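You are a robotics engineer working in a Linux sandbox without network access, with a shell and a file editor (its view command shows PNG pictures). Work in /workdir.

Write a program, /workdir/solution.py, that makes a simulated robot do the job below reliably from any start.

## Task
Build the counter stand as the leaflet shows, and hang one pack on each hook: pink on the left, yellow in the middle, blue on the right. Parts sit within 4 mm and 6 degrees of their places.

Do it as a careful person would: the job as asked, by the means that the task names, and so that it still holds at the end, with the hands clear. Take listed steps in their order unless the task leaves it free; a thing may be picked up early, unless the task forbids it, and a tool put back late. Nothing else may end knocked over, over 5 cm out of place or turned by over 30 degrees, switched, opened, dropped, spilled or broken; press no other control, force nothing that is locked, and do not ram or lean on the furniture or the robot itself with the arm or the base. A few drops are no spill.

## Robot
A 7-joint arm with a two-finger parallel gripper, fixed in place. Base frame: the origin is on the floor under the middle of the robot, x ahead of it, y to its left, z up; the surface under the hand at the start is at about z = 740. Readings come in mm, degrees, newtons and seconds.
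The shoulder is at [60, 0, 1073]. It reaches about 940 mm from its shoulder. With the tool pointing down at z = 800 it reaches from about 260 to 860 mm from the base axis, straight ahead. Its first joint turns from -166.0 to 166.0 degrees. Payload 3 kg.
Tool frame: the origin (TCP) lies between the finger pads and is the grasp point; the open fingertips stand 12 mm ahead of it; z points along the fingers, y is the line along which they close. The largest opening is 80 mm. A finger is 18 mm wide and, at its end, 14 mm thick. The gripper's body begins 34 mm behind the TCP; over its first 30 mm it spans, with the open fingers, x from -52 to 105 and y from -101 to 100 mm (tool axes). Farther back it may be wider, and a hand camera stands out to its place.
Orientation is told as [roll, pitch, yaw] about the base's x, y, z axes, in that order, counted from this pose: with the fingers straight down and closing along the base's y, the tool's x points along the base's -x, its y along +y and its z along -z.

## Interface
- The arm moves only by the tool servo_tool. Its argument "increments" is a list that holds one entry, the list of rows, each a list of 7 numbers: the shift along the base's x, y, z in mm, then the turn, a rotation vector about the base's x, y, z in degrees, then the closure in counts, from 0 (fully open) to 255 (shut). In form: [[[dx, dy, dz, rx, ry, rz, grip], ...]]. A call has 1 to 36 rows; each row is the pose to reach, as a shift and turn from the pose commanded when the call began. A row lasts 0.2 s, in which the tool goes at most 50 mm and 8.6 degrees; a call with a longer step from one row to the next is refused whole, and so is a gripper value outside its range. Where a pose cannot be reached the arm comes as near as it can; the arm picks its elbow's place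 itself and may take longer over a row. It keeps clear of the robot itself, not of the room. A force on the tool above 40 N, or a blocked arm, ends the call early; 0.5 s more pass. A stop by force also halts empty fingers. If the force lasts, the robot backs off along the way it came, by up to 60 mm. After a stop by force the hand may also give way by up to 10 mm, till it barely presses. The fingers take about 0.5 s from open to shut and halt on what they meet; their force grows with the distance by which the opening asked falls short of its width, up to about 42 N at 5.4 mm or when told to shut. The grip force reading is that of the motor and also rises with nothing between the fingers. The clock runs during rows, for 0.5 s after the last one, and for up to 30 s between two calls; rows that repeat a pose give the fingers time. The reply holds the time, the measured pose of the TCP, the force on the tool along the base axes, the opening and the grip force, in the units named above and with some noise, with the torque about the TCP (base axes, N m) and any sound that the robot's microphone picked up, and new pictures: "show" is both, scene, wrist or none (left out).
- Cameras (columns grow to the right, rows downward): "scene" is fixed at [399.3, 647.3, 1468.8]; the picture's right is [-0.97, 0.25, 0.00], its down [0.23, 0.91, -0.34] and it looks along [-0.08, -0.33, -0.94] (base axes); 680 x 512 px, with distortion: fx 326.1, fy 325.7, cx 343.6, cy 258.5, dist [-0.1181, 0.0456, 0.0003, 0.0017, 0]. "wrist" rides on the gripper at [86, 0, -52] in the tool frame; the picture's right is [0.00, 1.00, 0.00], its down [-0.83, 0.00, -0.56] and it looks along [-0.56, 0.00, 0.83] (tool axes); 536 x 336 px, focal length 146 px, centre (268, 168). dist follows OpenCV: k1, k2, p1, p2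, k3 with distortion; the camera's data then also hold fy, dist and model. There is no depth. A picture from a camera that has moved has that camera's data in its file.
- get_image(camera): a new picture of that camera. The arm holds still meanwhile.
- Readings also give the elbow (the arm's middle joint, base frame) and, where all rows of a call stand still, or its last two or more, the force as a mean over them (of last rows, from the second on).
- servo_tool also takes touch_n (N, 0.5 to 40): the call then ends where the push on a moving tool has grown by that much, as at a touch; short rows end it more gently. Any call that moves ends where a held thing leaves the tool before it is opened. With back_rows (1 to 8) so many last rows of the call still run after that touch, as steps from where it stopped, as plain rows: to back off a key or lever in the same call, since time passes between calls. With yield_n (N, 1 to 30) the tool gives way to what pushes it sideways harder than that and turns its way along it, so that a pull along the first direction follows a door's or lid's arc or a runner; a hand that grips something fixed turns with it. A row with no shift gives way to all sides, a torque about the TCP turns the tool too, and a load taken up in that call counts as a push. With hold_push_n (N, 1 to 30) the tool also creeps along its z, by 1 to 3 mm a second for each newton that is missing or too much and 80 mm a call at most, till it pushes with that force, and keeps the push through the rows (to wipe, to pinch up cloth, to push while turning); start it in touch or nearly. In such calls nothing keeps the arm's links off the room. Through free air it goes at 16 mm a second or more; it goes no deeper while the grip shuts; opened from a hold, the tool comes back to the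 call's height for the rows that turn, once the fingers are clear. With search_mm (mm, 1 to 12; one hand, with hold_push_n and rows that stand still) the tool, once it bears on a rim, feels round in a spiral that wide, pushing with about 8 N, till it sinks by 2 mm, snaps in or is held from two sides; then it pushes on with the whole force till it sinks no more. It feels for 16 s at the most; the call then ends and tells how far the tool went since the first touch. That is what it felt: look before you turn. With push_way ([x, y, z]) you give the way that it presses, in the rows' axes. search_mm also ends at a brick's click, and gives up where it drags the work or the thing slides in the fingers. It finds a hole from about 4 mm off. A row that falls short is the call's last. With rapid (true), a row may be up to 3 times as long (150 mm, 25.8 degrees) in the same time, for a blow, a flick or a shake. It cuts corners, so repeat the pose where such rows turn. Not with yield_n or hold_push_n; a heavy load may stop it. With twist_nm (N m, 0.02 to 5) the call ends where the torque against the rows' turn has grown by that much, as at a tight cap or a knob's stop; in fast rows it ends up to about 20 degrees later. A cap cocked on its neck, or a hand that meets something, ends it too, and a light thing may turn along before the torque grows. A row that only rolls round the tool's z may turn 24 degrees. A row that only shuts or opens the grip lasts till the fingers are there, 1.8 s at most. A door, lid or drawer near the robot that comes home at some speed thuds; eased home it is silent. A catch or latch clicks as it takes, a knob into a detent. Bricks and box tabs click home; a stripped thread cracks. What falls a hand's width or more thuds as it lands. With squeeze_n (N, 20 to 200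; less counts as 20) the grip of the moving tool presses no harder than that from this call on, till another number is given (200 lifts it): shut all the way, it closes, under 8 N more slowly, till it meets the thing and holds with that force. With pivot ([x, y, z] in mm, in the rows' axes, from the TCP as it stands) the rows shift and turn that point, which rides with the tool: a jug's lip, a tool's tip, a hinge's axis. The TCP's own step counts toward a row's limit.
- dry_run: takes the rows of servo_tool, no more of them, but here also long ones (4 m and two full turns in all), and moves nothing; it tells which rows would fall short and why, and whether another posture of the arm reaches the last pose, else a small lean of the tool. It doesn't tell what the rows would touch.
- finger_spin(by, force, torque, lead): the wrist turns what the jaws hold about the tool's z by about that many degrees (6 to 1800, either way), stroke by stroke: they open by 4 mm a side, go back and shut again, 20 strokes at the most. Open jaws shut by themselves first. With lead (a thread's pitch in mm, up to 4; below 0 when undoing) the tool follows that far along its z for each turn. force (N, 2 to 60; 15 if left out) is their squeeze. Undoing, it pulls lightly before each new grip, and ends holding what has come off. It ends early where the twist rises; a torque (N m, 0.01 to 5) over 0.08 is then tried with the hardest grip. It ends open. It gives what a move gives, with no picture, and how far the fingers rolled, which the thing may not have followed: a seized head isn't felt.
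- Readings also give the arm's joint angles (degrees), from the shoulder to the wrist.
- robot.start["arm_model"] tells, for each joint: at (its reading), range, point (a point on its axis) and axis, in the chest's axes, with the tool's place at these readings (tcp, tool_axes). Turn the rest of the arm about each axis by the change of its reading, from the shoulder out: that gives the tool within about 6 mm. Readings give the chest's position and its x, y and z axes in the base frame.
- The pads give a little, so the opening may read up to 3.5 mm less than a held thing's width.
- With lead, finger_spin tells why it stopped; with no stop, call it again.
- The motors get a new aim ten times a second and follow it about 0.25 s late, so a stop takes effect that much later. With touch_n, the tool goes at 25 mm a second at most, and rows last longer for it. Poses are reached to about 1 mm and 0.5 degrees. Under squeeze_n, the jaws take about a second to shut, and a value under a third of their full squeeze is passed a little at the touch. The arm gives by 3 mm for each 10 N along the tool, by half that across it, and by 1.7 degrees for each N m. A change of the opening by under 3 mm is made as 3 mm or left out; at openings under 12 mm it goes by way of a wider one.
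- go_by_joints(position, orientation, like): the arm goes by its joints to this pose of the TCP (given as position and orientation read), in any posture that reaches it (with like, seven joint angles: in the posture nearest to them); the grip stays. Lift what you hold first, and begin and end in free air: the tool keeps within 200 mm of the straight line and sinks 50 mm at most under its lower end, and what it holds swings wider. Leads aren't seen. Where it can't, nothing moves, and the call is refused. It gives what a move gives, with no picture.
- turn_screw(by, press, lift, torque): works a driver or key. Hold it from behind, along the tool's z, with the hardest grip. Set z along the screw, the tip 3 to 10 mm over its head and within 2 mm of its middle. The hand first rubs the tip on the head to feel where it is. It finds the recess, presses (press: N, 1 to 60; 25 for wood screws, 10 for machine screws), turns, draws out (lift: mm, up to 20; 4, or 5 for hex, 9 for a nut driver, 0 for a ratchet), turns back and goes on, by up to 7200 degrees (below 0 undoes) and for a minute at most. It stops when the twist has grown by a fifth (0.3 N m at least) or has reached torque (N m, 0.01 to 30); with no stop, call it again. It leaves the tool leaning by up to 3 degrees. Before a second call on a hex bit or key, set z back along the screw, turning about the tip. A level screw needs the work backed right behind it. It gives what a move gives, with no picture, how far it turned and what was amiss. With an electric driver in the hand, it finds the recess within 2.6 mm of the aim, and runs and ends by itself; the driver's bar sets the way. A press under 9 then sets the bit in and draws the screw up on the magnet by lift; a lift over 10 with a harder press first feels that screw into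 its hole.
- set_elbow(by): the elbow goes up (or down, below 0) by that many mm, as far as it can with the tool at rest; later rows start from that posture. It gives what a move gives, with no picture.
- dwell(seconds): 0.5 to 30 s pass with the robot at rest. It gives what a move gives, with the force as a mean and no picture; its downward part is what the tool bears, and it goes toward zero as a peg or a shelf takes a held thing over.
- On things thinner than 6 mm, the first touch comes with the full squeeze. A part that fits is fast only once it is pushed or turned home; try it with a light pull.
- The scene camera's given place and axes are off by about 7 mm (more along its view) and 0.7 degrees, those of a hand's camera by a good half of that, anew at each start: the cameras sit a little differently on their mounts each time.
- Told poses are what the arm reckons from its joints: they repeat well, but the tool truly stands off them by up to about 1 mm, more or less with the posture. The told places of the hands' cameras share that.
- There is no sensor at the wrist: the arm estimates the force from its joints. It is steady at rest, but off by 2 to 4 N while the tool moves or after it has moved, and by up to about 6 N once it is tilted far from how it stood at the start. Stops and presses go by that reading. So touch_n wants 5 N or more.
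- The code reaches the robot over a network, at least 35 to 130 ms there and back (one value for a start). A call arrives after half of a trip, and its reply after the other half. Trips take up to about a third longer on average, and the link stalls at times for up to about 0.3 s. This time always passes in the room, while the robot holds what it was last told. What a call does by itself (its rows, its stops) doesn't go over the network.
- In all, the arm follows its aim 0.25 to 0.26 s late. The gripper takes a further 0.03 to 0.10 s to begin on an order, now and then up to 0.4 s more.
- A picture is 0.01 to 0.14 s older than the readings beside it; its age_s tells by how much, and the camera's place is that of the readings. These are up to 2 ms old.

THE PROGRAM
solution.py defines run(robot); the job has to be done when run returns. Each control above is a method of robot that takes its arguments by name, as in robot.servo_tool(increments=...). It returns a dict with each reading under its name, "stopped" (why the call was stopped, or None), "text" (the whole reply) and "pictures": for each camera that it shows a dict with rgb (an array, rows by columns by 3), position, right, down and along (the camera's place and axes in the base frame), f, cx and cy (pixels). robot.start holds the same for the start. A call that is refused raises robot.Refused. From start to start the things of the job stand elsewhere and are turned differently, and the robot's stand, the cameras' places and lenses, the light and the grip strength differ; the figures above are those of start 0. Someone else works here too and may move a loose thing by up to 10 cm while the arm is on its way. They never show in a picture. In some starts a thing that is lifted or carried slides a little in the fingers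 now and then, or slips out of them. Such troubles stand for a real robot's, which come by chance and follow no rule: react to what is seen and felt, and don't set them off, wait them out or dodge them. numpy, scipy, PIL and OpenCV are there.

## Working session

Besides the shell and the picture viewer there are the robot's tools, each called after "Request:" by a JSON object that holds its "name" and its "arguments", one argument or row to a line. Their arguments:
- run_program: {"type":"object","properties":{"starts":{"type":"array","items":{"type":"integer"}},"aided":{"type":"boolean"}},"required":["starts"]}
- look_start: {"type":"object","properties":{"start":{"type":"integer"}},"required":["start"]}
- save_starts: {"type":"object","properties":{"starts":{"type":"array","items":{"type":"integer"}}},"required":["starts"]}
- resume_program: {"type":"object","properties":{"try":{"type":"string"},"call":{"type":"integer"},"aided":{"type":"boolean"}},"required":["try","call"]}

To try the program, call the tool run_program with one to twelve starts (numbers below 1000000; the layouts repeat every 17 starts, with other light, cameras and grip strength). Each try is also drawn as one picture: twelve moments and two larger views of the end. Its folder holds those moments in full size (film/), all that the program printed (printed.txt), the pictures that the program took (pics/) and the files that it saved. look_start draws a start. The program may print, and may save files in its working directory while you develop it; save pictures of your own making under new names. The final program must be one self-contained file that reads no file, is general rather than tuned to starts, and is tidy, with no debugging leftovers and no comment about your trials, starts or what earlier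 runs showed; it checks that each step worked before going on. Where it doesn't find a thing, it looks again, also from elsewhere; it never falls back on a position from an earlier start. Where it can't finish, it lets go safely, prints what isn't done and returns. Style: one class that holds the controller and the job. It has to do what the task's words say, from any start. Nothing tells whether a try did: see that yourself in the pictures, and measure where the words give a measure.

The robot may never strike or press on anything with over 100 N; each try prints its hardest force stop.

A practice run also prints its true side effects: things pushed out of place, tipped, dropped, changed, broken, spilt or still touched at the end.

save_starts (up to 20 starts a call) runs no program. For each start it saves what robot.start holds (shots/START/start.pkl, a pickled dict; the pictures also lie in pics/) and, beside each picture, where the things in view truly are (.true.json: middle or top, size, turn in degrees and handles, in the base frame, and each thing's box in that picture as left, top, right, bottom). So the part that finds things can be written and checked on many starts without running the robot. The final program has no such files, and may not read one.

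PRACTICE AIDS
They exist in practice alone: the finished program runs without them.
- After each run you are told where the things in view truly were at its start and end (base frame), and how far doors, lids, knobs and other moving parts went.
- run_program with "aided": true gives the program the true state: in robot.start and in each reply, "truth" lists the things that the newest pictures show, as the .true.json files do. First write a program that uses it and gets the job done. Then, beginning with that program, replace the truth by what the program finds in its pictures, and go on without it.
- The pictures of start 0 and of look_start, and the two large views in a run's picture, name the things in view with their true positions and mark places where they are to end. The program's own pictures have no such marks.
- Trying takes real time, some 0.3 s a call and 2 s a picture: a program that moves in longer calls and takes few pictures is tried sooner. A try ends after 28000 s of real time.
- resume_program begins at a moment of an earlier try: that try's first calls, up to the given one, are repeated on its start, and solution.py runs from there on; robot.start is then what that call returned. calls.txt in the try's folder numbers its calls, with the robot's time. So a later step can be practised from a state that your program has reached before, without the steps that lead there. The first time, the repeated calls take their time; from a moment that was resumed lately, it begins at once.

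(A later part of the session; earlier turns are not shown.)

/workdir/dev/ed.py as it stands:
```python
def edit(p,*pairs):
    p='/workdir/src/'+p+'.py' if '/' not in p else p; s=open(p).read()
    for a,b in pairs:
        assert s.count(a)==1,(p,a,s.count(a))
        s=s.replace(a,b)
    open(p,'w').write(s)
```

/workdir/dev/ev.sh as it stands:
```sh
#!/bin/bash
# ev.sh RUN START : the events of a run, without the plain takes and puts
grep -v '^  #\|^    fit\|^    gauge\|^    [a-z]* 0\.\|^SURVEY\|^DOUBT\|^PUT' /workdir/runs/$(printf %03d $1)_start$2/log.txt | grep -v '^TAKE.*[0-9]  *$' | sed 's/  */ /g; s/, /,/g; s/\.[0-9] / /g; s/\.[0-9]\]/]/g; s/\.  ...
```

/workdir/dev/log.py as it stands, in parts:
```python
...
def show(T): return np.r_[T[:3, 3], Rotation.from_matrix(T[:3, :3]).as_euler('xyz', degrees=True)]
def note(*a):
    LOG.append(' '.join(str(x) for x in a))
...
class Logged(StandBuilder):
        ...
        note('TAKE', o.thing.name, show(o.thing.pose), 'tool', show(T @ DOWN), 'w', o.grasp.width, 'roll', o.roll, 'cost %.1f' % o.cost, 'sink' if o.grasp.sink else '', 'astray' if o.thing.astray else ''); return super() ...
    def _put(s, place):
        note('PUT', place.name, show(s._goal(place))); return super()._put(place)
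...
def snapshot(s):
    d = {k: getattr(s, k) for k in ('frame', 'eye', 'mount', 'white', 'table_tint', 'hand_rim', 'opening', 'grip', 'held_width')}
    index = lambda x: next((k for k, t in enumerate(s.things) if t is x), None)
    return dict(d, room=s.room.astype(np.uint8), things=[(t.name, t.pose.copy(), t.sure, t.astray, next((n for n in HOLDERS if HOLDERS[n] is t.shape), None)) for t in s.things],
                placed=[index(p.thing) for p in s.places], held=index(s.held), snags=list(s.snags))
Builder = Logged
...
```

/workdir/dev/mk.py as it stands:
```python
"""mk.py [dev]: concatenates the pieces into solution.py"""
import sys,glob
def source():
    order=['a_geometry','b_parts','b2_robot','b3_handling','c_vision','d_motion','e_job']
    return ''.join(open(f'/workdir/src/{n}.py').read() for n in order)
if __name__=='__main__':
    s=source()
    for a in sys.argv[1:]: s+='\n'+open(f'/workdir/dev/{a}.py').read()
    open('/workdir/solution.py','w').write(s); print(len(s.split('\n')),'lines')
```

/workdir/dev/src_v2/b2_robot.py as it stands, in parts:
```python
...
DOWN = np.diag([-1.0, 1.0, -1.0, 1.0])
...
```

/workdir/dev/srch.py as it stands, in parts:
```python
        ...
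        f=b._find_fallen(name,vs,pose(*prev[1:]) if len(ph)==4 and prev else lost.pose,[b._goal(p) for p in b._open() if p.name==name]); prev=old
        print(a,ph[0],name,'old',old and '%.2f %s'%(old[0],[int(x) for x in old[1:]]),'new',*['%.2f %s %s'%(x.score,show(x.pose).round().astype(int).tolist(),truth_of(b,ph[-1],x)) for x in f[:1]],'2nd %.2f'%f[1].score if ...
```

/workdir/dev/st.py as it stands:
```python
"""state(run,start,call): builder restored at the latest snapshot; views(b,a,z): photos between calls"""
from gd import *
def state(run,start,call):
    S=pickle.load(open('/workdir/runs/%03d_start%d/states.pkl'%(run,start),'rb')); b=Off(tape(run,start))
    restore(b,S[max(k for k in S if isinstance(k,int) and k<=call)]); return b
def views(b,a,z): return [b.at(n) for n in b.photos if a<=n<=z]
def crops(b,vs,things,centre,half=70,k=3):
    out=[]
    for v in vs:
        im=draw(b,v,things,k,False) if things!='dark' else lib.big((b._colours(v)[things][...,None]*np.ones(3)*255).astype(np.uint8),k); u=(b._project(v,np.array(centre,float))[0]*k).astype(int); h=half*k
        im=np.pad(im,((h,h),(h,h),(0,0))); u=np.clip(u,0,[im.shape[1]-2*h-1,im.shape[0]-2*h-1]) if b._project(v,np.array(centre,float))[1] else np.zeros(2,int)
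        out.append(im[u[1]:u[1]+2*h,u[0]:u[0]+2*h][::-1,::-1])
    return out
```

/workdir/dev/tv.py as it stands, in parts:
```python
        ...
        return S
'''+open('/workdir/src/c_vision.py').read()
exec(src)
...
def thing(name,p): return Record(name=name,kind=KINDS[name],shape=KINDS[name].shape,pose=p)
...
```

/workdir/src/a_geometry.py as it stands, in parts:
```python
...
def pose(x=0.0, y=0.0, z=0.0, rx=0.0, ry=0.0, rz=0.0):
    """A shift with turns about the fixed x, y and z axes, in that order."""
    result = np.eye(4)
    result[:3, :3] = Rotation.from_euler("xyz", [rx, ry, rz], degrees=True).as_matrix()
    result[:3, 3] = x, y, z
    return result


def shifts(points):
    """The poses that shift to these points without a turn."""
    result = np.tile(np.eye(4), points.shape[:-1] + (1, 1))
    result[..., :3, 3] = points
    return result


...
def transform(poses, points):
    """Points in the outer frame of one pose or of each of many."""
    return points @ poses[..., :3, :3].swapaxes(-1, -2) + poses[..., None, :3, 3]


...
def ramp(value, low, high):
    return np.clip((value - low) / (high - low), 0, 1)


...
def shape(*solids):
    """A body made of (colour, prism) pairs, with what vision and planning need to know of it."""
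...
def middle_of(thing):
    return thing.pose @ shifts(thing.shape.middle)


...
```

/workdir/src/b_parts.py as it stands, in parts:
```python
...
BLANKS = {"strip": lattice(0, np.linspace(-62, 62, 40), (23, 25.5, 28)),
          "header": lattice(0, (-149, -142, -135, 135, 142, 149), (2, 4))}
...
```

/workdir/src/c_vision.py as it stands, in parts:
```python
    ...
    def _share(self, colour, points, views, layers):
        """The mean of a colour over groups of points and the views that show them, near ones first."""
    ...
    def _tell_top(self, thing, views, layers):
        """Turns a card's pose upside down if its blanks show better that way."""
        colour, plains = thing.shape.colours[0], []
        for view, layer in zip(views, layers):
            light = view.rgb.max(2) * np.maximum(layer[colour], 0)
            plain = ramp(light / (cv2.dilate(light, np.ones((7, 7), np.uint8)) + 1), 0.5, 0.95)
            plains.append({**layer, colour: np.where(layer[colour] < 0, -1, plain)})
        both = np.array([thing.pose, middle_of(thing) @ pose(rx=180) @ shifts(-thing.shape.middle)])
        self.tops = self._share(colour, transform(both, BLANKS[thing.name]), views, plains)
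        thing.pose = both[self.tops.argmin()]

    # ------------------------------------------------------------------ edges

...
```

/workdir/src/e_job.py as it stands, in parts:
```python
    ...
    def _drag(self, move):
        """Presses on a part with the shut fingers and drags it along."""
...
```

```bash
cd /workdir/dev; sed -i "s/'2nd %.2f'%f\[1\].score if len(f)>1 else '',/'2nd %.2f'%f[1].score if len(f)>1 else '',(b._tell_top(f[0],vs,b._layers(vs,b._others())) or 'tops %.2f %.2f'%tuple(b.tops)) if f and name in BLANKS else '',/" srch.py; export OMP_NUM_THREADS=1; (python3 srch.py strip header 15:13 15:14 16:0 16:12  > /tmp/f1.txt 2>&1 &  python3 srch.py strip header 16:15 16:3 16:5 > /tmp/f2.txt 2>&1; wait); cat /tmp/f1.txt /tmp/f2.txt | sed 's/, /,/g; s/| err.*tilt [0-9]*//' | cut -c1-170
```

```text
15:13 102 strip old 0.97 [-142,79,1,-177,-89,-168] new 1.03 [-141,79,1,-180,89,15]  2nd 0.05 tops 0.23 0.81 2s
15:13 188 strip old 0.91 [36,159,18,-78,-82,-85] new 0.98 [36,159,18,81,82,99]  2nd 0.31 tops 0.19 0.86 2s
15:13 222 strip old 0.94 [8,155,300,-38,-90,98] new 1.00 [8,155,300,40,90,-80]  2nd 0.59 tops 0.24 0.85 2s
15:13 252 strip old 0.56 [-106,2,36,-179,-42,0] new 1.07 [-99,1,14,0,0,0]  2nd 0.33 tops 0.37 0.50 2s
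15:13 283 strip old 0.59 [-104,1,36,-179,-46,0] new 0.93 [-100,0,14,0,-6,180]  2nd 0.59 tops 0.27 0.47 2s
15:13 314 strip old 0.59 [-104,2,37,-180,-45,0] new 0.98 [-98,1,14,0,-3,180]  2nd 0.45 tops 0.30 0.58 2s
15:14 33 strip old 0.90 [-62,344,9,0,70,90] new 0.96 [-62,344,9,0,-70,-90]  2nd 0.19 tops 0.24 0.95 2s
15:14 93 header old 0.69 [-241,-139,-2,0,0,180] new 0.72 [-241,-139,-2,0,0,180]  2nd 0.21 tops 0.24 0.35 3s
15:14 109 strip old 0.92 [-61,344,8,0,71,90] new 0.97 [-62,344,8,0,-71,-90]  2nd 0.59 tops 0.29 0.94 2s
15:14 153 strip old 0.92 [21,139,299,-139,-90,139] new 0.99 [21,139,299,145,90,-35]  2nd 0.23 tops 0.33 0.98 2s
16:0 33 header old 0.97 [-75,385,8,0,0,-90] new 0.85 [-75,385,8,0,0,90]  2nd 0.25 tops 0.28 0.45 3s
16:0 96 strip old 0.90 [-166,-2,0,0,0,0] new 0.99 [-166,-2,0,0,0,0]  2nd 0.29 tops 0.45 0.68 2s
16:0 131 strip old 0.95 [-151,3,1,2,87,1] new 1.02 [-151,3,1,2,87,1]  2nd 0.23 tops 0.26 0.99 2s
16:0 155 strip old 1.12 [-151,3,0,2,87,2] new 1.01 [-151,3,0,2,87,2]  2nd 0.25 tops 0.28 0.98 2s
16:0 180 strip old 1.13 [-151,3,0,1,86,0] new 1.01 [-151,3,0,1,87,0]  2nd 0.23 tops 0.28 0.98 2s
16:0 206 strip old 1.13 [-151,3,0,1,86,0] new 1.01 [-151,3,1,1,87,0]  2nd 0.23 tops 0.28 0.98 2s
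16:0 652 header old 0.74 [-1,51,139,-57,-3,-171] new 0.53 [9,63,158,58,-8,-1]  2nd 0.51 tops 0.11 0.34 3s
16:0 660 header old 0.68 [-1,51,140,-56,-3,-171] new 0.72 [-1,51,139,-56,-3,-171]  2nd 0.38 tops 0.02 0.34 3s
16:0 696 header old 0.79 [-1,50,139,56,3,9] new 0.70 [-1,50,139,56,3,9]  2nd 0.35 tops 0.00 0.40 3s
16:0 729 header old 0.98 [30,30,17,-179,78,-180] new 0.98 [29,30,17,-179,78,-180]  2nd 0.51 tops 0.00 0.79 3s
16:0 758 header old 1.18 [30,30,17,-179,77,180] new 0.97 [29,30,17,-180,78,180]  2nd 0.53 tops 0.00 0.77 3s
16:0 784 header old 1.17 [30,30,17,-180,77,180] new 0.97 [30,30,17,-179,78,180]  2nd 0.27 tops 0.00 0.74 3s
16:0 812 header old 1.18 [30,30,17,-179,77,180] new 0.98 [30,30,17,-179,78,180]  2nd 0.24 tops 0.00 0.76 3s
16:12 144 strip old 0.92 [-77,297,9,0,-64,-90] new 0.97 [-77,297,9,0,64,90]  2nd 0.60 tops 0.30 0.90 2s
16:12 172 strip old 1.10 [-77,297,9,0,-64,-90] new 0.97 [-77,297,9,0,64,90]  2nd 0.61 tops 0.30 0.89 2s
16:12 198 strip old 1.10 [-77,297,9,0,-64,-90] new 0.98 [-77,297,9,0,64,90]  2nd 0.61 tops 0.31 0.89 2s
16:12 224 strip old 1.10 [-77,297,9,0,-64,-90] new 0.97 [-77,297,9,0,64,90]  2nd 0.57 tops 0.31 0.89 2s
16:15 72 strip old 0.92 [-50,326,9,0,-72,90] new 0.99 [-50,326,10,0,-74,90]  2nd 0.55 tops 0.27 0.94 2s
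16:15 104 header old 0.79 [-210,9,-2,0,0,0] new 0.69 [-210,9,-1,0,0,180]  2nd 0.31 tops 0.00 0.60 3s
16:15 119 strip old 1.04 [-50,326,9,0,-73,90] new 0.95 [-50,326,9,-1,74,-90]  2nd 0.50 tops 0.30 0.86 2s
16:15 150 strip old 1.12 [19,-140,299,179,-90,-179] new 1.02 [19,-140,299,180,90,-1]  2nd 0.19 tops 0.26 0.98 2s
16:15 387 header old 0.80 [-209,9,-1,0,0,0] new 0.71 [-209,9,-1,0,0,-180]  2nd 0.27 tops 0.00 0.43 3s
16:15 433 header old 0.82 [-210,11,-1,0,0,0] new 0.72 [-210,11,-1,0,0,-180]  2nd 0.32 tops 0.00 0.48 3s
16:15 482 header old 0.96 [-210,10,7,98,-88,80] new 0.94 [-210,10,7,98,-88,81]  2nd 0.40 tops 0.00 0.80 3s
16:15 711 header old 1.15 [-214,10,7,101,-88,76] new 0.95 [-214,10,7,101,-88,76]  2nd 0.57 tops 0.00 0.69 3s
16:15 990 header old 1.16 [31,-139,300,-173,-89,174] new 0.98 [31,-139,300,-173,-89,173]  2nd 0.59 tops 0.00 0.92 3s
16:15 1336 header old 0.90 [-29,-267,21,-75,82,102] new 0.91 [-29,-267,21,-76,82,101]  2nd 0.55 tops 0.00 0.79 3s
16:3 114 strip old 0.93 [-132,2,18,-40,77,-1] new 1.01 [-132,2,18,44,-77,176]  2nd 0.46 tops 0.31 0.98 2s
16:3 144 strip old 1.12 [18,-140,299,-169,-89,169] new 1.02 [17,-140,299,-165,-89,165]  2nd 0.68 tops 0.31 0.98 2s
16:5 115 strip old 0.47 [-160,3,33,-180,24,0] new 0.91 [-164,2,0,0,0,0]  2nd 0.27 tops 0.64 0.80 2s
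16:5 130 strip old 0.50 [-158,0,26,176,64,-4] new 0.93 [-164,1,34,-180,0,180]  2nd 0.28 tops 0.23 0.43 2s
16:5 146 strip old 0.48 [-172,0,24,-6,-78,-174] new 0.95 [-164,2,0,0,0,0]  2nd 0.33 tops 0.50 0.53 2s
16:5 161 strip old 0.41 [-159,3,11,-5,53,175] new 0.87 [-164,2,35,-180,1,-180]  2nd 0.33 tops 0.58 0.60 2s
16:5 179 strip old 0.48 [-166,-17,9,-1,17,0] new 0.96 [-164,2,0,0,0,0]  2nd 0.29 tops 0.45 0.70 2s
16:5 195 strip old 0.51 [-167,1,28,-180,40,180] new 0.86 [-162,2,2,1,-4,0]  2nd 0.32 tops 0.57 0.78 2s
16:5 237 strip old 0.48 [-160,1,34,180,23,0] new 0.91 [-164,2,0,0,0,180]  2nd 0.27 tops 0.59 0.82 2s
16:5 280 strip old 0.50 [-166,1,31,-179,-36,-1] new 0.91 [-163,2,0,0,1,180]  2nd 0.26 tops 0.57 0.70 2s
16:5 326 strip old 0.90 [5,128,299,34,90,152] new 0.97 [5,128,299,151,90,-91]  2nd 0.47 tops 0.31 0.97 2s
16:5 390 strip old 0.73 [-101,-1,16,0,3,0] new 0.79 [-99,-1,13,0,4,-180]  2nd 0.30 tops 0.23 0.55 2s
16:5 990 header old 0.96 [-21,272,21,140,-87,-88] new 0.97 [-21,272,21,139,-87,-87]  2nd 0.60 tops 0.00 0.73 3s
16:5 1028 header old 1.15 [32,139,299,-174,-89,174] new 0.96 [32,139,299,-174,-89,174]  2nd 0.51 tops 0.00 0.91 4s
16:5 1075 header old 0.73 [-210,5,-2,0,0,180] new 0.63 [-210,4,-2,0,0,180]  2nd 0.32 tops 0.00 0.36 3s
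```

```bash
cd /workdir/dev; ./py <<'E'
from ed import edit
s=open('/workdir/src/c_vision.py').read()
a=s.index('        colour, plains = thing.shape.colours[0], []'); z=s.index('    # ------------------------------------------------------------------ edges')
edit('c_vision',(s[a:z],'''        colour, shares = thing.shape.colours[0], np.zeros(2)
        both = np.array([thing.pose, middle_of(thing) @ pose(rx=180) @ shifts(-thing.shape.middle)])
        for view, layer in zip(views, layers):
            eye = (inv(middle_of(thing)) @ view.pose)[:3, 3]
            light = view.rgb.max(2) * np.maximum(layer[colour], 0)
            plain = ramp(light / (cv2.dilate(light, np.ones((7, 7), np.uint8)) + 1), 0.5, 0.95)
            layer = {**layer, colour: np.where(layer[colour] < 0, -1, plain)}
            points = transform(both, BLANKS[thing.name] + (np.copysign(1.5, eye[0]), 0, 0))
            shares += (eye[0] / norm(eye)) ** 2 * self._share(colour, points, [view], [layer])
        self.tops = shares
        thing.pose = both[shares.argmin()]

'''))
E
export OMP_NUM_THREADS=1; (python3 srch.py strip header 15:13 15:14 16:15  > /tmp/f1.txt 2>&1 &  python3 srch.py strip header 16:5 > /tmp/f2.txt 2>&1; wait); cat /tmp/f1.txt /tmp/f2.txt | sed 's/, /,/g; s/| err.*tilt [0-9]*//; s/old.*new//' | cut -c1-170
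```

```text
15:13 102 strip  1.03 [-141,79,1,-180,89,15]  2nd 0.05 tops 0.68 2.35 2s
15:13 188 strip  0.98 [36,159,18,81,82,99]  2nd 0.31 tops 0.62 2.80 2s
15:13 222 strip  1.00 [8,155,300,40,90,-80]  2nd 0.59 tops 0.63 2.11 2s
15:13 252 strip  1.07 [-99,1,14,0,0,0]  2nd 0.33 tops 0.08 0.27 2s
15:13 283 strip  0.93 [-100,0,14,0,-6,180]  2nd 0.59 tops 0.12 0.41 2s
15:13 314 strip  0.98 [-98,1,14,0,-3,180]  2nd 0.45 tops 0.13 0.31 2s
15:14 33 strip  0.96 [-62,344,9,0,-70,-90]  2nd 0.19 tops 0.68 2.70 2s
15:14 93 header  0.72 [-241,-139,-2,0,0,180]  2nd 0.21 tops 0.00 0.15 3s
15:14 109 strip  0.97 [-62,344,8,0,-71,-90]  2nd 0.59 tops 0.75 2.39 2s
15:14 153 strip  0.99 [21,139,299,145,90,-35]  2nd 0.23 tops 0.88 2.59 2s
16:15 72 strip  0.99 [-50,326,10,0,-74,90]  2nd 0.55 tops 0.68 2.43 2s
16:15 104 header  0.69 [-210,9,-1,0,0,180]  2nd 0.31 tops 0.00 0.29 3s
16:15 119 strip  0.95 [-50,326,9,-1,74,-90]  2nd 0.50 tops 0.73 2.36 2s
16:15 150 strip  1.02 [19,-140,299,180,90,-1]  2nd 0.19 tops 0.78 2.70 3s
16:15 387 header  0.71 [-209,9,-1,0,0,-180]  2nd 0.27 tops 0.00 0.25 3s
16:15 433 header  0.72 [-210,11,-1,0,0,-180]  2nd 0.32 tops 0.00 0.29 3s
16:15 482 header  0.94 [-210,10,7,98,-88,81]  2nd 0.40 tops 0.00 1.75 3s
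16:15 711 header  0.95 [-214,10,7,101,-88,76]  2nd 0.57 tops 0.00 1.83 3s
16:15 990 header  0.98 [31,-139,300,-173,-89,173]  2nd 0.59 tops 0.00 2.23 4s
16:15 1336 header  0.91 [-29,-267,21,-76,82,101]  2nd 0.55 tops 0.00 1.84 4s
16:5 115 strip  0.91 [-164,2,0,0,0,0]  2nd 0.27 tops 0.14 0.47 2s
16:5 130 strip  0.93 [-163,1,-1,0,0,180]  2nd 0.28 tops 0.02 0.12 2s
16:5 146 strip  0.95 [-164,2,0,0,0,0]  2nd 0.33 tops 0.10 0.51 2s
16:5 161 strip  0.87 [-163,2,0,0,1,-180]  2nd 0.33 tops 0.03 0.15 2s
16:5 179 strip  0.96 [-164,2,0,0,0,0]  2nd 0.29 tops 0.10 0.52 2s
16:5 195 strip  0.86 [-162,2,2,1,-4,0]  2nd 0.32 tops 0.02 0.42 2s
16:5 237 strip  0.91 [-164,2,0,0,0,180]  2nd 0.27 tops 0.13 0.45 2s
16:5 280 strip  0.91 [-163,2,0,0,1,180]  2nd 0.26 tops 0.16 0.51 2s
16:5 326 strip  0.97 [5,128,299,151,90,-91]  2nd 0.47 tops 0.86 2.62 2s
16:5 390 strip  0.79 [-99,-1,13,0,4,-180]  2nd 0.30 tops 0.16 0.36 2s
16:5 990 header  0.97 [-21,272,21,139,-87,-87]  2nd 0.60 tops 0.00 1.94 3s
16:5 1028 header  0.96 [32,139,299,-174,-89,174]  2nd 0.51 tops 0.00 2.23 4s
16:5 1075 header  0.63 [-210,4,-2,0,0,180]  2nd 0.32 tops 0.00 0.28 3s
```

```bash
cd /workdir/dev; sed -i '/self.tops = shares/d' ../src/c_vision.py; sed -i "s/(b._tell_top.*else '',//" srch.py; export OMP_NUM_THREADS=1; (python3 off.py 15:13 15:14 15:2 15:5 16:0 16:12 > /tmp/f1.txt 2>&1 &  python3 off.py 15:6 15:7 15:8 15:9 16:15 16:3 > /tmp/f2.txt 2>&1; wait); cat /tmp/f1.txt /tmp/f2.txt | cut -c1-150; ./py <<'E'
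from ed import edit
edit('/workdir/dev/log.py',('''    def _put(s, place):''','''    def _drag(s, o):
        note('DRAG', o.thing.name, show(o.thing.pose), 'tool', show(o.tool @ DOWN), 'by', o.shift[:2], 'strain %.0f cost %.1f' % (o.strain, o.cost)); return super()._drag(o)
    def _put(s, place):'''),("snags=list(s.snags))","snags=list(s.snags), dragged=list(s.dragged))"))
E
```

```text
13 [741.2   0.   -0.   45. ] base 0.67 0.81 le0.68/0.94 he0.71/0.84 st0.89/0.95 ba0.86/0.93 ba0.81/0.95 up0.66/0.92 up0.61/0.91 pi0.76/0.82 pi0.74/0.9
14 [741.1   0.    0.   45. ] base 0.66 0.71 le0.68/0.86 he0.58/0.67 ba0.79/0.79 ba0.69/0.74 up0.66/0.82 up0.64/0.87 pi0.72/0.58 pi0.69/0.81 ye0.63/0.3
2 [740.6   0.    0.   -0. ] base 0.78 0.83 le0.68/0.90 he0.67/0.82 st0.92/0.86 ba0.70/0.79 ba0.57/0.84 up0.67/0.87 up0.67/0.92 pi0.75/0.86 pi0.66/0.70
5 [740.8   0.    0.   45.1] base 0.66 0.69 le0.67/0.96 he0.55/0.72 st0.76/0.63 ba0.70/0.76 ba0.69/0.77 up0.58/0.78 up0.56/0.81 pi0.70/0.52 pi0.69/0.73
0 [741.1   0.    0.   45.1] base 0.76 0.84 le0.67/0.95 he0.48/0.70 st0.86/0.90 ba0.74/0.86 ba0.73/0.84 up0.62/0.88 up0.60/0.88 pi0.76/0.90 pi0.71/0.83
12 [741.1   0.    0.   45. ] base 0.76 0.72 le0.68/0.91 he0.66/0.84 st0.69/0.73 ba0.80/0.78 ba0.76/0.83 up0.66/0.86 up0.63/0.87 pi0.75/0.69 pi0.70/0.6
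6 [740.2  -0.   -0.   44.9] base 0.66 0.81 le0.71/0.97 he0.55/0.81 st0.95/0.98 ba0.84/0.90 ba0.52/0.91 up0.60/0.89 up0.56/0.88 pi0.69/0.79 pi0.67/0.77
7 [740.9  -0.    0.   45. ] base 0.75 0.81 le0.70/0.96 he0.60/0.86 st0.83/0.93 ba0.75/0.89 ba0.70/0.81 up0.62/0.90 up0.57/0.87 pi0.75/0.80 pi0.73/0.89
8 [740.7   0.    0.   44.9] base 0.66 0.80 le0.68/0.87 he0.76/0.73 st0.84/0.88 ba0.82/0.84 ba0.51/0.82 up0.65/0.82 up0.62/0.83 pi0.75/0.78 pi0.69/0.84
9 [740.9  -0.    0.   45. ] base 0.69 0.74 le0.68/0.92 he0.74/0.80 st0.90/0.78 ba0.71/0.80 ba0.54/0.79 up0.63/0.83 up0.60/0.81 pi0.72/0.74 pi0.71/0.63
15 [740.7   0.    0.   45. ] base 0.81 0.81 le0.66/0.93 he0.64/0.81 st0.93/0.93 ba0.83/0.87 ba0.54/0.86 up0.62/0.88 up0.60/0.89 pi0.77/0.82 pi0.73/0.6
3 [741.5   0.    0.    0. ] base 0.62 0.76 le0.64/0.91 he0.64/0.75 st0.72/0.77 ba0.72/0.78 ba0.71/0.81 up0.62/0.87 up0.60/0.86 pi0.72/0.82 pi0.72/0.73
```

```bash
cd /workdir/dev; python3 mk.py log drop; python3 -c "import ast;ast.parse(open('/workdir/solution.py').read())"
```

```text
1931 lines
```

Request:
{"name": "run_program", "arguments": {
  "starts": [0,3,4,10,11,12],
  "aided": true
}}

```text
start 0: the program ran to its end; ended at 3056 s after 1309 calls; force stops 2, the hardest at 40 N; side effects: none; picture: runs/018_start0/film.png
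truly, at the start (base frame, mm): stand upright middle [707.0, 283.0, 890.0], turned -45.0 degrees; stand upright middle [763.0, 226.0, 890.0], turned -45.0 degrees; notched bar middle [269.0, 531.0, 759.0], turned 45.0 degrees; display hook middle [622.0, 233.0, 781.0], turned -45.0 degrees; hair clip pack middle [581.0, 58.0, 794.0], turned -45.0 degrees; display hook middle [650.0, 204.0, 781.0], turned -45.0 degrees; hair band pack middle [638.0, 1.0, 794.0], turned -45.0 degrees; display hook middle [678.0, 176.0, 781.0], turned -45.0 degrees; hair pin pack middle [525.0, 115.0, 794.0], turned -45.0 degrees; notched bar middle [234.0, 566.0, 759.0], turned 45.0 degrees; display hook middle [706.0, 148.0, 781.0], turned -45.0 degrees; hair clip pack middle [679.0, 42.0, 794.0], turned -45.0 degrees; display hook middle [735.0, 120.0, 781.0], turned -45.0 degrees; hair band pack middle [566.0, 156.0, 794.0], turned -45.0 degrees; display hook middle [763.0, 91.0, 781.0], turned -45.0 degrees; hair pin pack middle [622.0, 99.0, 794.0], turned -45.0 degrees
truly, at the end (base frame, mm): stand upright middle [384.0, 511.0, 896.0], turned -45.0 degrees; stand upright middle [582.0, 313.0, 896.0], turned -45.0 degrees; notched bar middle [479.0, 409.0, 858.0], turned -45.0 degrees; display hook middle [459.0, 387.0, 984.0], turned -45.0 degrees; hair clip pack middle [396.0, 443.0, 930.0], turned -45.0 degrees; display hook middle [459.0, 389.0, 862.0], turned -45.0 degrees; hair band pack middle [456.0, 382.0, 930.0], turned -44.0 degrees; display hook middle [519.0, 329.0, 862.0], turned -45.0 degrees; hair pin pack middle [516.0, 323.0, 930.0], turned -45.0 degrees; notched bar middle [478.0, 406.0, 980.0], turned -45.0 degrees; display hook middle [399.0, 449.0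, 862.0], turned -45.0 degrees; hair clip pack middle [394.0, 445.0, 808.0], turned -45.0 degrees; display hook middle [399.0, 447.0, 984.0], turned -45.0 degrees; hair band pack middle [455.0, 385.0, 808.0], turned -45.0 degrees; display hook middle [519.0, 327.0, 984.0], turned -45.0 degrees; hair pin pack middle [516.0, 324.0, 808.0], turned -45.0 degrees
Not done: header.
real 2543 cpu 476 calls 1310 #33 the upright slipped out of the fingers #63 the upright slipped out of the fingers #108 the strip slipped out of the fingers #186 the strip slipped out of the fingers #223 the fingers missed the strip #258 the fingers missed the strip #316 the fingers missed the strip #534 the hook slipped out of the fingers

start 3: the program ran to its end; ended at 960 s after 421 calls; force stops 0; side effects: none; picture: runs/018_start3/film.png
truly, at the start (base frame, mm): stand upright middle [650.0, -300.0, 890.0], turned -90.0 degrees; stand upright middle [650.0, -380.0, 890.0], turned -90.0 degrees; notched bar middle [516.0, 185.0, 759.0], turned 0.0 degrees; display hook middle [554.0, -275.0, 781.0], turned -90.0 degrees; hair clip pack middle [402.0, -370.0, 794.0], turned -90.0 degrees; display hook middle [554.0, -315.0, 781.0], turned -90.0 degrees; hair band pack middle [402.0, -450.0, 794.0], turned -90.0 degrees; display hook middle [554.0, -355.0, 781.0], turned -90.0 degrees; hair pin pack middle [402.0, -290.0, 794.0], turned -90.0 degrees; notched bar middle [516.0, 235.0, 759.0], turned 0.0 degrees; display hook middle [554.0, -395.0, 781.0], turned -90.0 degrees; hair clip pack middle [460.0, -450.0, 794.0], turned -90.0 degrees; display hook middle [554.0, -435.0, 781.0], turned -90.0 degrees; hair band pack middle [460.0, -290.0, 794.0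], turned -90.0 degrees; display hook middle [554.0, -475.0, 781.0], turned -90.0 degrees; hair pin pack middle [460.0, -370.0, 794.0], turned -90.0 degrees
truly, at the end (base frame, mm): stand upright middle [583.0, 90.0, 896.0], turned -90.0 degrees; stand upright middle [583.0, -190.0, 896.0], turned -90.0 degrees; notched bar middle [577.0, -50.0, 858.0], turned -90.0 degrees; display hook middle [548.0, -50.0, 984.0], turned -90.0 degrees; hair clip pack middle [542.0, 36.0, 930.0], turned -90.0 degrees; display hook middle [550.0, -50.0, 862.0], turned -90.0 degrees; hair band pack middle [543.0, -50.0, 930.0], turned -90.0 degrees; display hook middle [550.0, -135.0, 862.0], turned -90.0 degrees; hair pin pack middle [544.0, -136.0, 930.0], turned -90.0 degrees; notched bar middle [576.0, -50.0, 980.0], turned -90.0 degrees; display hook middle [550.0, 35.0, 862.0], turned -90.0 degrees; hair clip pack middle [545.0, 35.0, 808.0], turned -90.0 degrees; display hook middle [548.0, 35.0, 984.0], turned -90.0 degrees; hair band pack middle [545.0, -50.0, 808.0], turned -90.0 degrees; display hook middle [548.0, -136.0, 984.0], turned -90.0 degrees; hair pin pack middle [543.0, -136.0, 808.0], turned -90.0 degrees
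The stand is built and the packs hang on their hooks.
real 854 cpu 113 calls 422 #200 the bar slipped out of the fingers #236 there is no free way

start 4: the program ran to its end; ended at 2089 s after 937 calls; force stops 0; side effects: hs upright1 on the floor; picture: runs/018_start4/film.png
truly, at the start (base frame, mm): stand upright middle [650.0, -400.0, 890.0], turned -90.0 degrees; stand upright middle [650.0, -480.0, 890.0], turned -90.0 degrees; notched bar middle [516.0, 85.0, 759.0], turned 0.0 degrees; display hook middle [554.0, -375.0, 781.0], turned -90.0 degrees; hair clip pack middle [402.0, -470.0, 794.0], turned -90.0 degrees; display hook middle [554.0, -415.0, 781.0], turned -90.0 degrees; hair band pack middle [402.0, -550.0, 794.0], turned -90.0 degrees; display hook middle [554.0, -455.0, 781.0], turned -90.0 degrees; hair pin pack middle [402.0, -390.0, 794.0], turned -90.0 degrees; notched bar middle [516.0, 135.0, 759.0], turned 0.0 degrees; display hook middle [554.0, -495.0, 781.0], turned -90.0 degrees; hair clip pack middle [460.0, -550.0, 794.0], turned -90.0 degrees; display hook middle [554.0, -535.0, 781.0], turned -90.0 degrees; hair band pack middle [460.0, -390.0, 794.0], turned -90.0 degrees; display hook middle [554.0, -575.0, 781.0], turned -90.0 degrees; hair pin pack middle [460.0, -470.0, 794.0], turned -90.0 degrees
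truly, at the end (base frame, mm): stand upright middle [585.0, -10.0, 896.0], turned -90.0 degrees; stand upright middle [54.0, -391.0, 14.0], turned 162.0 degrees; notched bar middle [516.0, 85.0, 759.0], turned 0.0 degrees; display hook middle [554.0, -375.0, 781.0], turned -90.0 degrees; hair clip pack middle [402.0, -470.0, 794.0], turned -90.0 degrees; display hook middle [554.0, -415.0, 781.0], turned -90.0 degrees; hair band pack middle [402.0, -550.0, 794.0], turned -90.0 degrees; display hook middle [554.0, -455.0, 781.0], turned -90.0 degrees; hair pin pack middle [402.0, -390.0, 794.0], turned -90.0 degrees; notched bar middle [516.0, 135.0, 759.0], turned 0.0 degrees; display hook middle [554.0, -495.0, 781.0], turned -90.0 degrees; hair clip pack middle [460.0, -550.0, 794.0], turned -90.0 degrees; display hook middle [554.0, -535.0, 781.0], turned -90.0 degrees; hair band pack middle [460.0, -390.0, 794.0], turned -90.0 degrees; display hook middle [554.0, -575.0, 781.0], turned -90.0 degrees; hair pin pack middle [460.0, -470.0, 794.0], turned -90.0 degrees
Not done: upright, bar, hook, hook, hook, blue pack, pink pack, yellow pack, bar, hook, hook, hook, blue pack, pink pack, yellow pack, header.
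real 1661 cpu 347 calls 938 #38 the upright did not come free #172 the upright slipped out of the fingers #205 the upright slipped out of the fingers #306 the upright slipped out of the fingers

start 10: the program ran to its end; ended at 6579 s after 2962 calls; force stops 1, the hardest at 40 N; side effects: none; picture: runs/018_start10/film.png
truly, at the start (base frame, mm): stand upright middle [742.0, 247.0, 890.0], turned -45.0 degrees; stand upright middle [799.0, 191.0, 890.0], turned -45.0 degrees; notched bar middle [328.0, 285.0, 755.0], turned -41.0 degrees; display hook middle [657.0, 197.0, 781.0], turned -45.0 degrees; hair clip pack middle [617.0, 23.0, 794.0], turned -45.0 degrees; display hook middle [685.0, 169.0, 781.0], turned -45.0 degrees; hair band pack middle [673.0, -34.0, 794.0], turned -45.0 degrees; display hook middle [714.0, 141.0, 781.0], turned -45.0 degrees; hair pin pack middle [560.0, 79.0, 794.0], turned -45.0 degrees; notched bar middle [111.0, 655.0, 751.0], turned -137.0 degrees; display hook middle [742.0, 112.0, 781.0], turned -45.0 degrees; hair clip pack middle [714.0, 7.0, 794.0], turned -45.0 degrees; display hook middle [770.0, 84.0, 781.0], turned -45.0 degrees; hair band pack middle [601.0, 120.0, 794.0], turned -45.0 degrees; display hook middle [798.0, 56.0, 781.0], turned -45.0 degrees; hair pin pack middle [658.0, 63.0, 794.0], turned -45.0 degrees
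truly, at the end (base frame, mm): stand upright middle [419.0, 476.0, 896.0], turned -45.0 degrees; stand upright middle [618.0, 277.0, 897.0], turned -45.0 degrees; notched bar middle [412.0, 283.0, 748.0], turned -45.0 degrees; display hook middle [658.0, 196.0, 781.0], turned -45.0 degrees; hair clip pack middle [654.0, 249.0, 766.0], turned 135.0 degrees; display hook middle [495.0, 353.0, 862.0], turned -45.0 degrees; hair band pack middle [385.0, 511.0, 757.0], turned 128.0 degrees; display hook middle [556.0, 293.0, 862.0], turned -45.0 degrees; hair pin pack middle [539.0, 274.0, 805.0], turned -45.0 degrees; notched bar middle [515.0, 372.0, 858.0], turned 135.0 degrees; display hook middle [435.0, 413.0, 862.0], turned -45.0 degrees; hair clip pack middle [426.0, 402.0, 807.0], turned -21.0 degrees; hair band pack middle [485.0, 344.0, 807.0], turned -40.0 degrees; hair pin pack middle [548.0, 285.0, 807.0], turned -45.0 degrees; price strip middle [453.0, 313.0, 772.0], turned -45.0 degrees; header sign middle [520.0, 381.0, 1045.0], turned 135.0 degrees
Not done: pink pack, yellow pack, bar, hook, hook, hook, blue pack, pink pack, yellow pack.
real 4755 cpu 853 calls 2963 #33 the upright slipped out of the fingers #209 the strip slipped out of the fingers #284 the hook slipped out of the fingers #426 the bar slipped out of the fingers #1626 there is no free way #1705 there is no free way #1787 there is no free way #1868 there is no free way

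start 11: the program ran to its end; ended at 1946 s after 835 calls; force stops 0; side effects: none; picture: runs/018_start11/film.png
truly, at the start (base frame, mm): stand upright middle [742.0, 177.0, 890.0], turned -45.0 degrees; stand upright middle [799.0, 120.0, 890.0], turned -45.0 degrees; notched bar middle [305.0, 425.0, 759.0], turned 45.0 degrees; display hook middle [657.0, 127.0, 781.0], turned -45.0 degrees; hair clip pack middle [617.0, -48.0, 794.0], turned -45.0 degrees; display hook middle [685.0, 98.0, 781.0], turned -45.0 degrees; hair band pack middle [673.0, -105.0, 794.0], turned -45.0 degrees; display hook middle [714.0, 70.0, 781.0], turned -45.0 degrees; hair pin pack middle [560.0, 8.0, 794.0], turned -45.0 degrees; notched bar middle [269.0, 460.0, 759.0], turned 45.0 degrees; display hook middle [742.0, 42.0, 781.0], turned -45.0 degrees; hair clip pack middle [714.0, -64.0, 794.0], turned -45.0 degrees; display hook middle [770.0, 14.0, 781.0], turned -45.0 degrees; hair band pack middle [601.0, 50.0, 794.0], turned -45.0 degrees; display hook middle [798.0, -15.0, 781.0], turned -45.0 degrees; hair pin pack middle [658.0, -7.0, 794.0], turned -45.0 degrees
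truly, at the end (base frame, mm): stand upright middle [419.0, 405.0, 896.0], turned -45.0 degrees; stand upright middle [617.0, 207.0, 896.0], turned -45.0 degrees; notched bar middle [514.0, 303.0, 858.0], turned -45.0 degrees; display hook middle [493.0, 282.0, 984.0], turned -45.0 degrees; hair clip pack middle [430.0, 339.0, 930.0], turned -45.0 degrees; display hook middle [433.0, 342.0, 984.0], turned -45.0 degrees; hair band pack middle [491.0, 277.0, 930.0], turned -46.0 degrees; display hook middle [555.0, 223.0, 862.0], turned -45.0 degrees; hair pin pack middle [549.0, 218.0, 930.0], turned -45.0 degrees; notched bar middle [513.0, 302.0, 980.0], turned -45.0 degrees; display hook middle [435.0, 343.0, 862.0], turned -45.0 degrees; hair clip pack middle [431.0, 339.0, 808.0], turned -45.0 degrees; display hook middle [495.0, 283.0, 862.0], turned -45.0 degrees; hair band pack middle [491.0, 279.0, 808.0], turned -45.0 degrees; display hook middle [553.0, 222.0, 984.0], turned -45.0 degrees; hair pin pack middle [551.0, 219.0, 808.0], turned -45.0 degrees
The stand is built and the packs hang on their hooks.
real 1590 cpu 251 calls 836 #32 the upright slipped out of the fingers #110 the upright slipped out of the fingers #293 there is no free way #439 the bar slipped out of the fingers #482 the bar slipped out of the fingers

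start 12: the program ran to its end; ended at 1703 s after 752 calls; force stops 0; side effects: none; picture: runs/018_start12/film.png
truly, at the start (base frame, mm): stand upright middle [813.0, 247.0, 890.0], turned -45.0 degrees; stand upright middle [870.0, 191.0, 890.0], turned -45.0 degrees; notched bar middle [571.0, 502.0, 756.0], turned -44.0 degrees; display hook middle [728.0, 197.0, 781.0], turned -45.0 degrees; hair clip pack middle [687.0, 22.0, 794.0], turned -45.0 degrees; display hook middle [756.0, 169.0, 781.0], turned -45.0 degrees; hair band pack middle [744.0, -34.0, 794.0], turned -45.0 degrees; display hook middle [784.0, 141.0, 781.0], turned -45.0 degrees; hair pin pack middle [631.0, 79.0, 794.0], turned -45.0 degrees; notched bar middle [340.0, 531.0, 759.0], turned 45.0 degrees; display hook middle [813.0, 112.0, 781.0], turned -45.0 degrees; hair clip pack middle [785.0, 7.0, 794.0], turned -45.0 degrees; display hook middle [841.0, 84.0, 781.0], turned -45.0 degrees; hair band pack middle [672.0, 120.0, 794.0], turned -45.0 degrees; display hook middle [869.0, 56.0, 781.0], turned -45.0 degrees; hair pin pack middle [728.0, 63.0, 794.0], turned -45.0 degrees
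truly, at the end (base frame, mm): stand upright middle [490.0, 476.0, 896.0], turned -45.0 degrees; stand upright middle [688.0, 278.0, 896.0], turned -45.0 degrees; notched bar middle [585.0, 372.0, 858.0], turned -45.0 degrees; display hook middle [504.0, 413.0, 984.0], turned -45.0 degrees; hair clip pack middle [499.0, 408.0, 930.0], turned -45.0 degrees; hair band pack middle [559.0, 346.0, 930.0], turned -45.0 degrees; display hook middle [626.0, 293.0, 862.0], turned -45.0 degrees; hair pin pack middle [620.0, 291.0, 930.0], turned -40.0 degrees; notched bar middle [584.0, 372.0, 980.0], turned -45.0 degrees; display hook middle [566.0, 353.0, 862.0], turned -45.0 degrees; hair clip pack middle [502.0, 409.0, 808.0], turned -45.0 degrees; display hook middle [624.0, 293.0, 984.0], turned -45.0 degrees; hair band pack middle [563.0, 350.0, 808.0], turned -45.0 degrees; display hook middle [564.0, 352.0, 984.0], turned -45.0 degrees; hair pin pack middle [622.0, 288.0, 808.0], turned 135.0 degrees; price strip middle [524.0, 313.0, 772.0], turned 135.0 degrees
The stand is built and the packs hang on their hooks.
real 1469 cpu 179 calls 753 #26 the bar is no longer where it was #58 the upright slipped out of the fingers #101 the upright slipped out of the fingers #146 the strip slipped out of the fingers #297 the blue slipped out of the fingers #390 the fingers met something on their way to the blue
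```

```bash
cd /workdir/dev; ./ev.sh 18 4 150 | grep -v '^ search' | head -42
```

```text
DROP upright [64 -250 37 0 0 0]
MISHAP the upright did not come free
LOCATE upright #47
FOUND upright 0.61 [64 -249 7 0 0 0]
TAKE upright [64 -249 7 0 0 0] tool [64 -249 271 0 0 0] w 20 roll 0 cost 3 astray
DROP upright [65 -329 52 0 0 0]
MISHAP the upright slipped out of the fingers
LOCATE upright #181
FOUND upright 0.68 [65 -330 7 0 0 0]
TAKE upright [65 -330 7 0 0 0] tool [65 -330 271 0 -25 0] w 20 roll 0 cost 0 astray
DROP upright [28 -222 107 0 0 0]
MISHAP the upright slipped out of the fingers
LOCATE upright #215
FOUND upright 0.69 [34 -175 9 -90 0 -113]
TAKE upright [34 -175 9 -90 0 -113] tool [165 -231 14 0 0 -23] w 16 roll 0 cost 13 astray
DROP upright [34 -175 39 -90 0 -113]
MISHAP the upright slipped out of the fingers
LOCATE upright #316
FOUND upright 0.77 [34 -175 9 -90 0 -113]
TAKE upright [34 -175 9 -90 0 -113] tool [165 -231 15 0 0 -23] w 16 roll 0 cost 13 astray
SETDOWN upright [-210 10 0 0 0 60]
LOCATE upright #348
NOTFOUND upright 0.61 [0 139 13 0 0 0]
LOCATE upright #480
NOTFOUND upright 0.61 [0 139 13 0 0 0]
LOCATE upright #634
NOTFOUND upright 0.61 [0 139 13 0 0 0]
LOCATE upright #773
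NOWAY [260 7 340 0 -19 -59] [250 -2 340 0 -20 -30]
NOTFOUND upright 0.61 [0 139 13 0 0 0]
real 1661 cpu 347
```

```bash
cd /workdir/dev; ./ev.sh 18 0 150 | grep -v '^ search\|^LOCATE' | head -90
```

```text
DROP upright [0 140 72 0 0 0]
MISHAP the upright slipped out of the fingers
FOUND upright 0.77 [0 139 14 0 0 0]
DROP upright [64 -329 59 0 0 0]
MISHAP the upright slipped out of the fingers
FOUND upright 0.75 [63 -330 8 0 0 -1]
TAKE upright [63 -330 8 0 0 -1] tool [64 -331 272 0 -24 -1] w 20 roll 0 cost 0 astray
DROP strip [-136 339 96 0 0 98]
MISHAP the strip slipped out of the fingers
FOUND strip 0.98 [-139 343 10 0 -72 -89]
DRAG strip [-139 343 10 0 -72 -89] tool [-139 362 32 0 30 -90] by [-69 -40] strain 9 cost 3.4
FOUND strip 1.16 [-139 343 9 0 -71 -90]
DRAG strip [-139 343 9 0 71 89] tool [-139 361 31 0 30 -90] by [-20 0] strain 12 cost 2.8
FOUND strip 1.00 [-140 343 9 0 -72 -90]
TAKE strip [-140 343 9 0 -72 -90] tool [-250 359 24 1 0 0] w 35 roll 0 cost 30 sink astray
SETDOWN strip [0 121 300 55 89 145]
DROP strip [-150 343 308 0 72 90]
MISHAP the strip slipped out of the fingers
FOUND strip 0.88 [-158 372 8 0 -63 80]
TAKE strip [-158 372 8 0 -63 80] tool [-268 376 23 3 0 170] w 35 roll 0 cost 31 sink astray
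MISHAP the fingers missed the strip
FOUND strip 0.90 [-161 343 8 0 -61 -95]
TAKE strip [-161 343 8 0 61 84] tool [-269 366 23 4 0 -5] w 35 roll 0 cost 18 sink astray
MISHAP the fingers missed the strip
FOUND strip 0.88 [-157 370 8 0 62 -96]
DRAG strip [-157 370 8 0 -62 83] tool [-159 360 32 0 15 -90] by [-45 0] strain 12 cost 12.4
FOUND strip 0.81 [-206 371 8 0 -64 94]
TAKE strip [-206 371 8 0 64 -85] tool [-265 352 23 -3 0 5] w 34 roll 0 cost 16 sink astray
MISHAP the fingers missed the strip
FOUND strip 1.00 [-205 342 10 0 -71 -87]
TAKE strip [-205 342 10 0 -71 -87] tool [-266 356 25 -1 0 -178] w 34 roll 0 cost 17 sink astray
SETDOWN strip [0 121 300 55 89 145]
FOUND strip 1.17 [0 120 299 5 88 95]
TAKE strip [0 120 299 -5 -88 -85] tool [30 151 300 88 0 179] w 3 roll 0 cost 0 astray
MISHAP the hook slipped out of the fingers
FOUND hook 0.66 [-84 -232 18 179 0 -178]
DRAG hook [-84 -232 18 179 0 -178] tool [-44 -231 47 0 0 30] by [0 -45] strain 7 cost -3.0
FOUND hook 0.75 [-81 -238 20 179 -21 -175]
TAKE hook [-81 -238 20 179 -21 -175] tool [-83 -238 19 0 23 -175] w 17 roll 0 cost 217 astray
SETDOWN hook [-212 34 20 179 -21 94]
FOUND hook 0.80 [-212 31 20 179 -29 95]
TAKE hook [-212 31 20 179 -29 95] tool [-208 -14 20 0 29 -84] w 8 roll 0 cost 26 astray
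SETDOWN hook [-5 -143 306 -55 89 4]
FOUND hook 0.83 [-4 -141 305 -19 88 37]
TAKE hook [-4 -141 305 -19 88 37] tool [-8 -147 346 0 67 56] w 8 roll 0 cost 8 astray
DROP header [-165 246 320 0 0 57]
MISHAP the header slipped out of the fingers
FOUND header 0.93 [-178 237 24 180 -70 -92]
TAKE header [-178 237 24 -180 70 87] tool [-179 204 15 1 0 -2] w 67 roll 0 cost 21 sink astray
MISHAP the fingers met something on their way to the header
FOUND header 1.08 [-177 238 24 -179 69 87]
TAKE header [-177 238 24 -179 69 87] tool [-179 204 15 -1 0 177] w 68 roll 0 cost 22 sink astray
MISHAP the fingers met something on their way to the header
FOUND header 1.11 [-178 238 24 179 -70 -92]
DRAG header [-178 238 24 -179 70 87] tool [-179 206 26 0 0 0] by [17 10] strain 14 cost -1.5
FOUND header 0.95 [-167 228 21 -179 72 95]
TAKE header [-167 228 21 179 -72 -84] tool [-164 195 15 1 0 4] w 67 roll 0 cost 20 sink astray
MISHAP the fingers met something on their way to the header
FOUND header 1.13 [-167 228 20 -179 73 95]
TAKE header [-167 228 20 179 -73 -84] tool [-164 195 15 -1 0 -175] w 68 roll 0 cost 21 sink astray
MISHAP the fingers met something on their way to the header
FOUND header 1.13 [-167 228 20 -179 -73 -85]
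TAKE header [-167 228 20 -179 -73 -85] tool [-189 193 15 0 0 4] w 67 roll 0 cost 22 sink astray
MISHAP the fingers met something on their way to the header
FOUND header 1.12 [-167 228 20 -179 73 95]
DRAG header [-167 228 20 179 -73 -84] tool [-164 196 24 0 0 120] by [69 40] strain 13 cost 0.7
FOUND header 0.95 [-143 236 22 180 71 97]
TAKE header [-143 236 22 -180 -71 -82] tool [-139 203 15 1 0 7] w 67 roll 0 cost 21 sink astray
MISHAP the fingers met something on their way to the header
FOUND header 1.13 [-144 236 22 179 71 97]
TAKE header [-144 236 22 -179 -71 -82] tool [-139 203 15 -1 0 -172] w 68 roll 0 cost 22 sink astray
MISHAP the fingers met something on their way to the header
FOUND header 1.14 [-144 237 22 -179 -71 -82]
TAKE header [-144 237 22 -179 -71 -82] tool [-164 200 15 1 0 7] w 67 roll 0 cost 23 sink astray
MISHAP the fingers met something on their way to the header
FOUND header 1.12 [-144 236 22 179 71 97]
TAKE header [-144 236 22 -179 -71 -82] tool [-164 200 15 -1 0 -172] w 68 roll 0 cost 23 sink astray
MISHAP the fingers met something on their way to the header
FOUND header 1.12 [-144 237 22 180 71 97]
TAKE header [-144 237 22 -180 -71 -82] tool [-199 195 15 1 0 7] w 67 roll 0 cost 23 sink astray
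MISHAP the fingers missed the header
FOUND header 0.98 [-144 227 10 -169 -84 -90]
DRAG header [-144 227 10 169 84 89] tool [-143 194 22 0 -15 180] by [-80 0] strain 9 cost 2.2
FOUND header 0.98 [-213 216 8 -171 -84 -89]
TAKE header [-213 216 8 -171 -84 -89] tool [-208 183 17 0 0 9] w 67 roll 0 cost 17 sink astray
MISHAP the fingers missed the header
FOUND header 0.96 [-209 191 7 -150 -86 -89]
TAKE header [-209 191 7 -150 -86 -89] tool [-193 162 19 0 -1 29] w 67 roll 0 cost 16 sink astray
SETDOWN header [27 -123 300 -173 -89 -156]
FOUND header 1.14 [27 -123 300 -134 -89 164]
```

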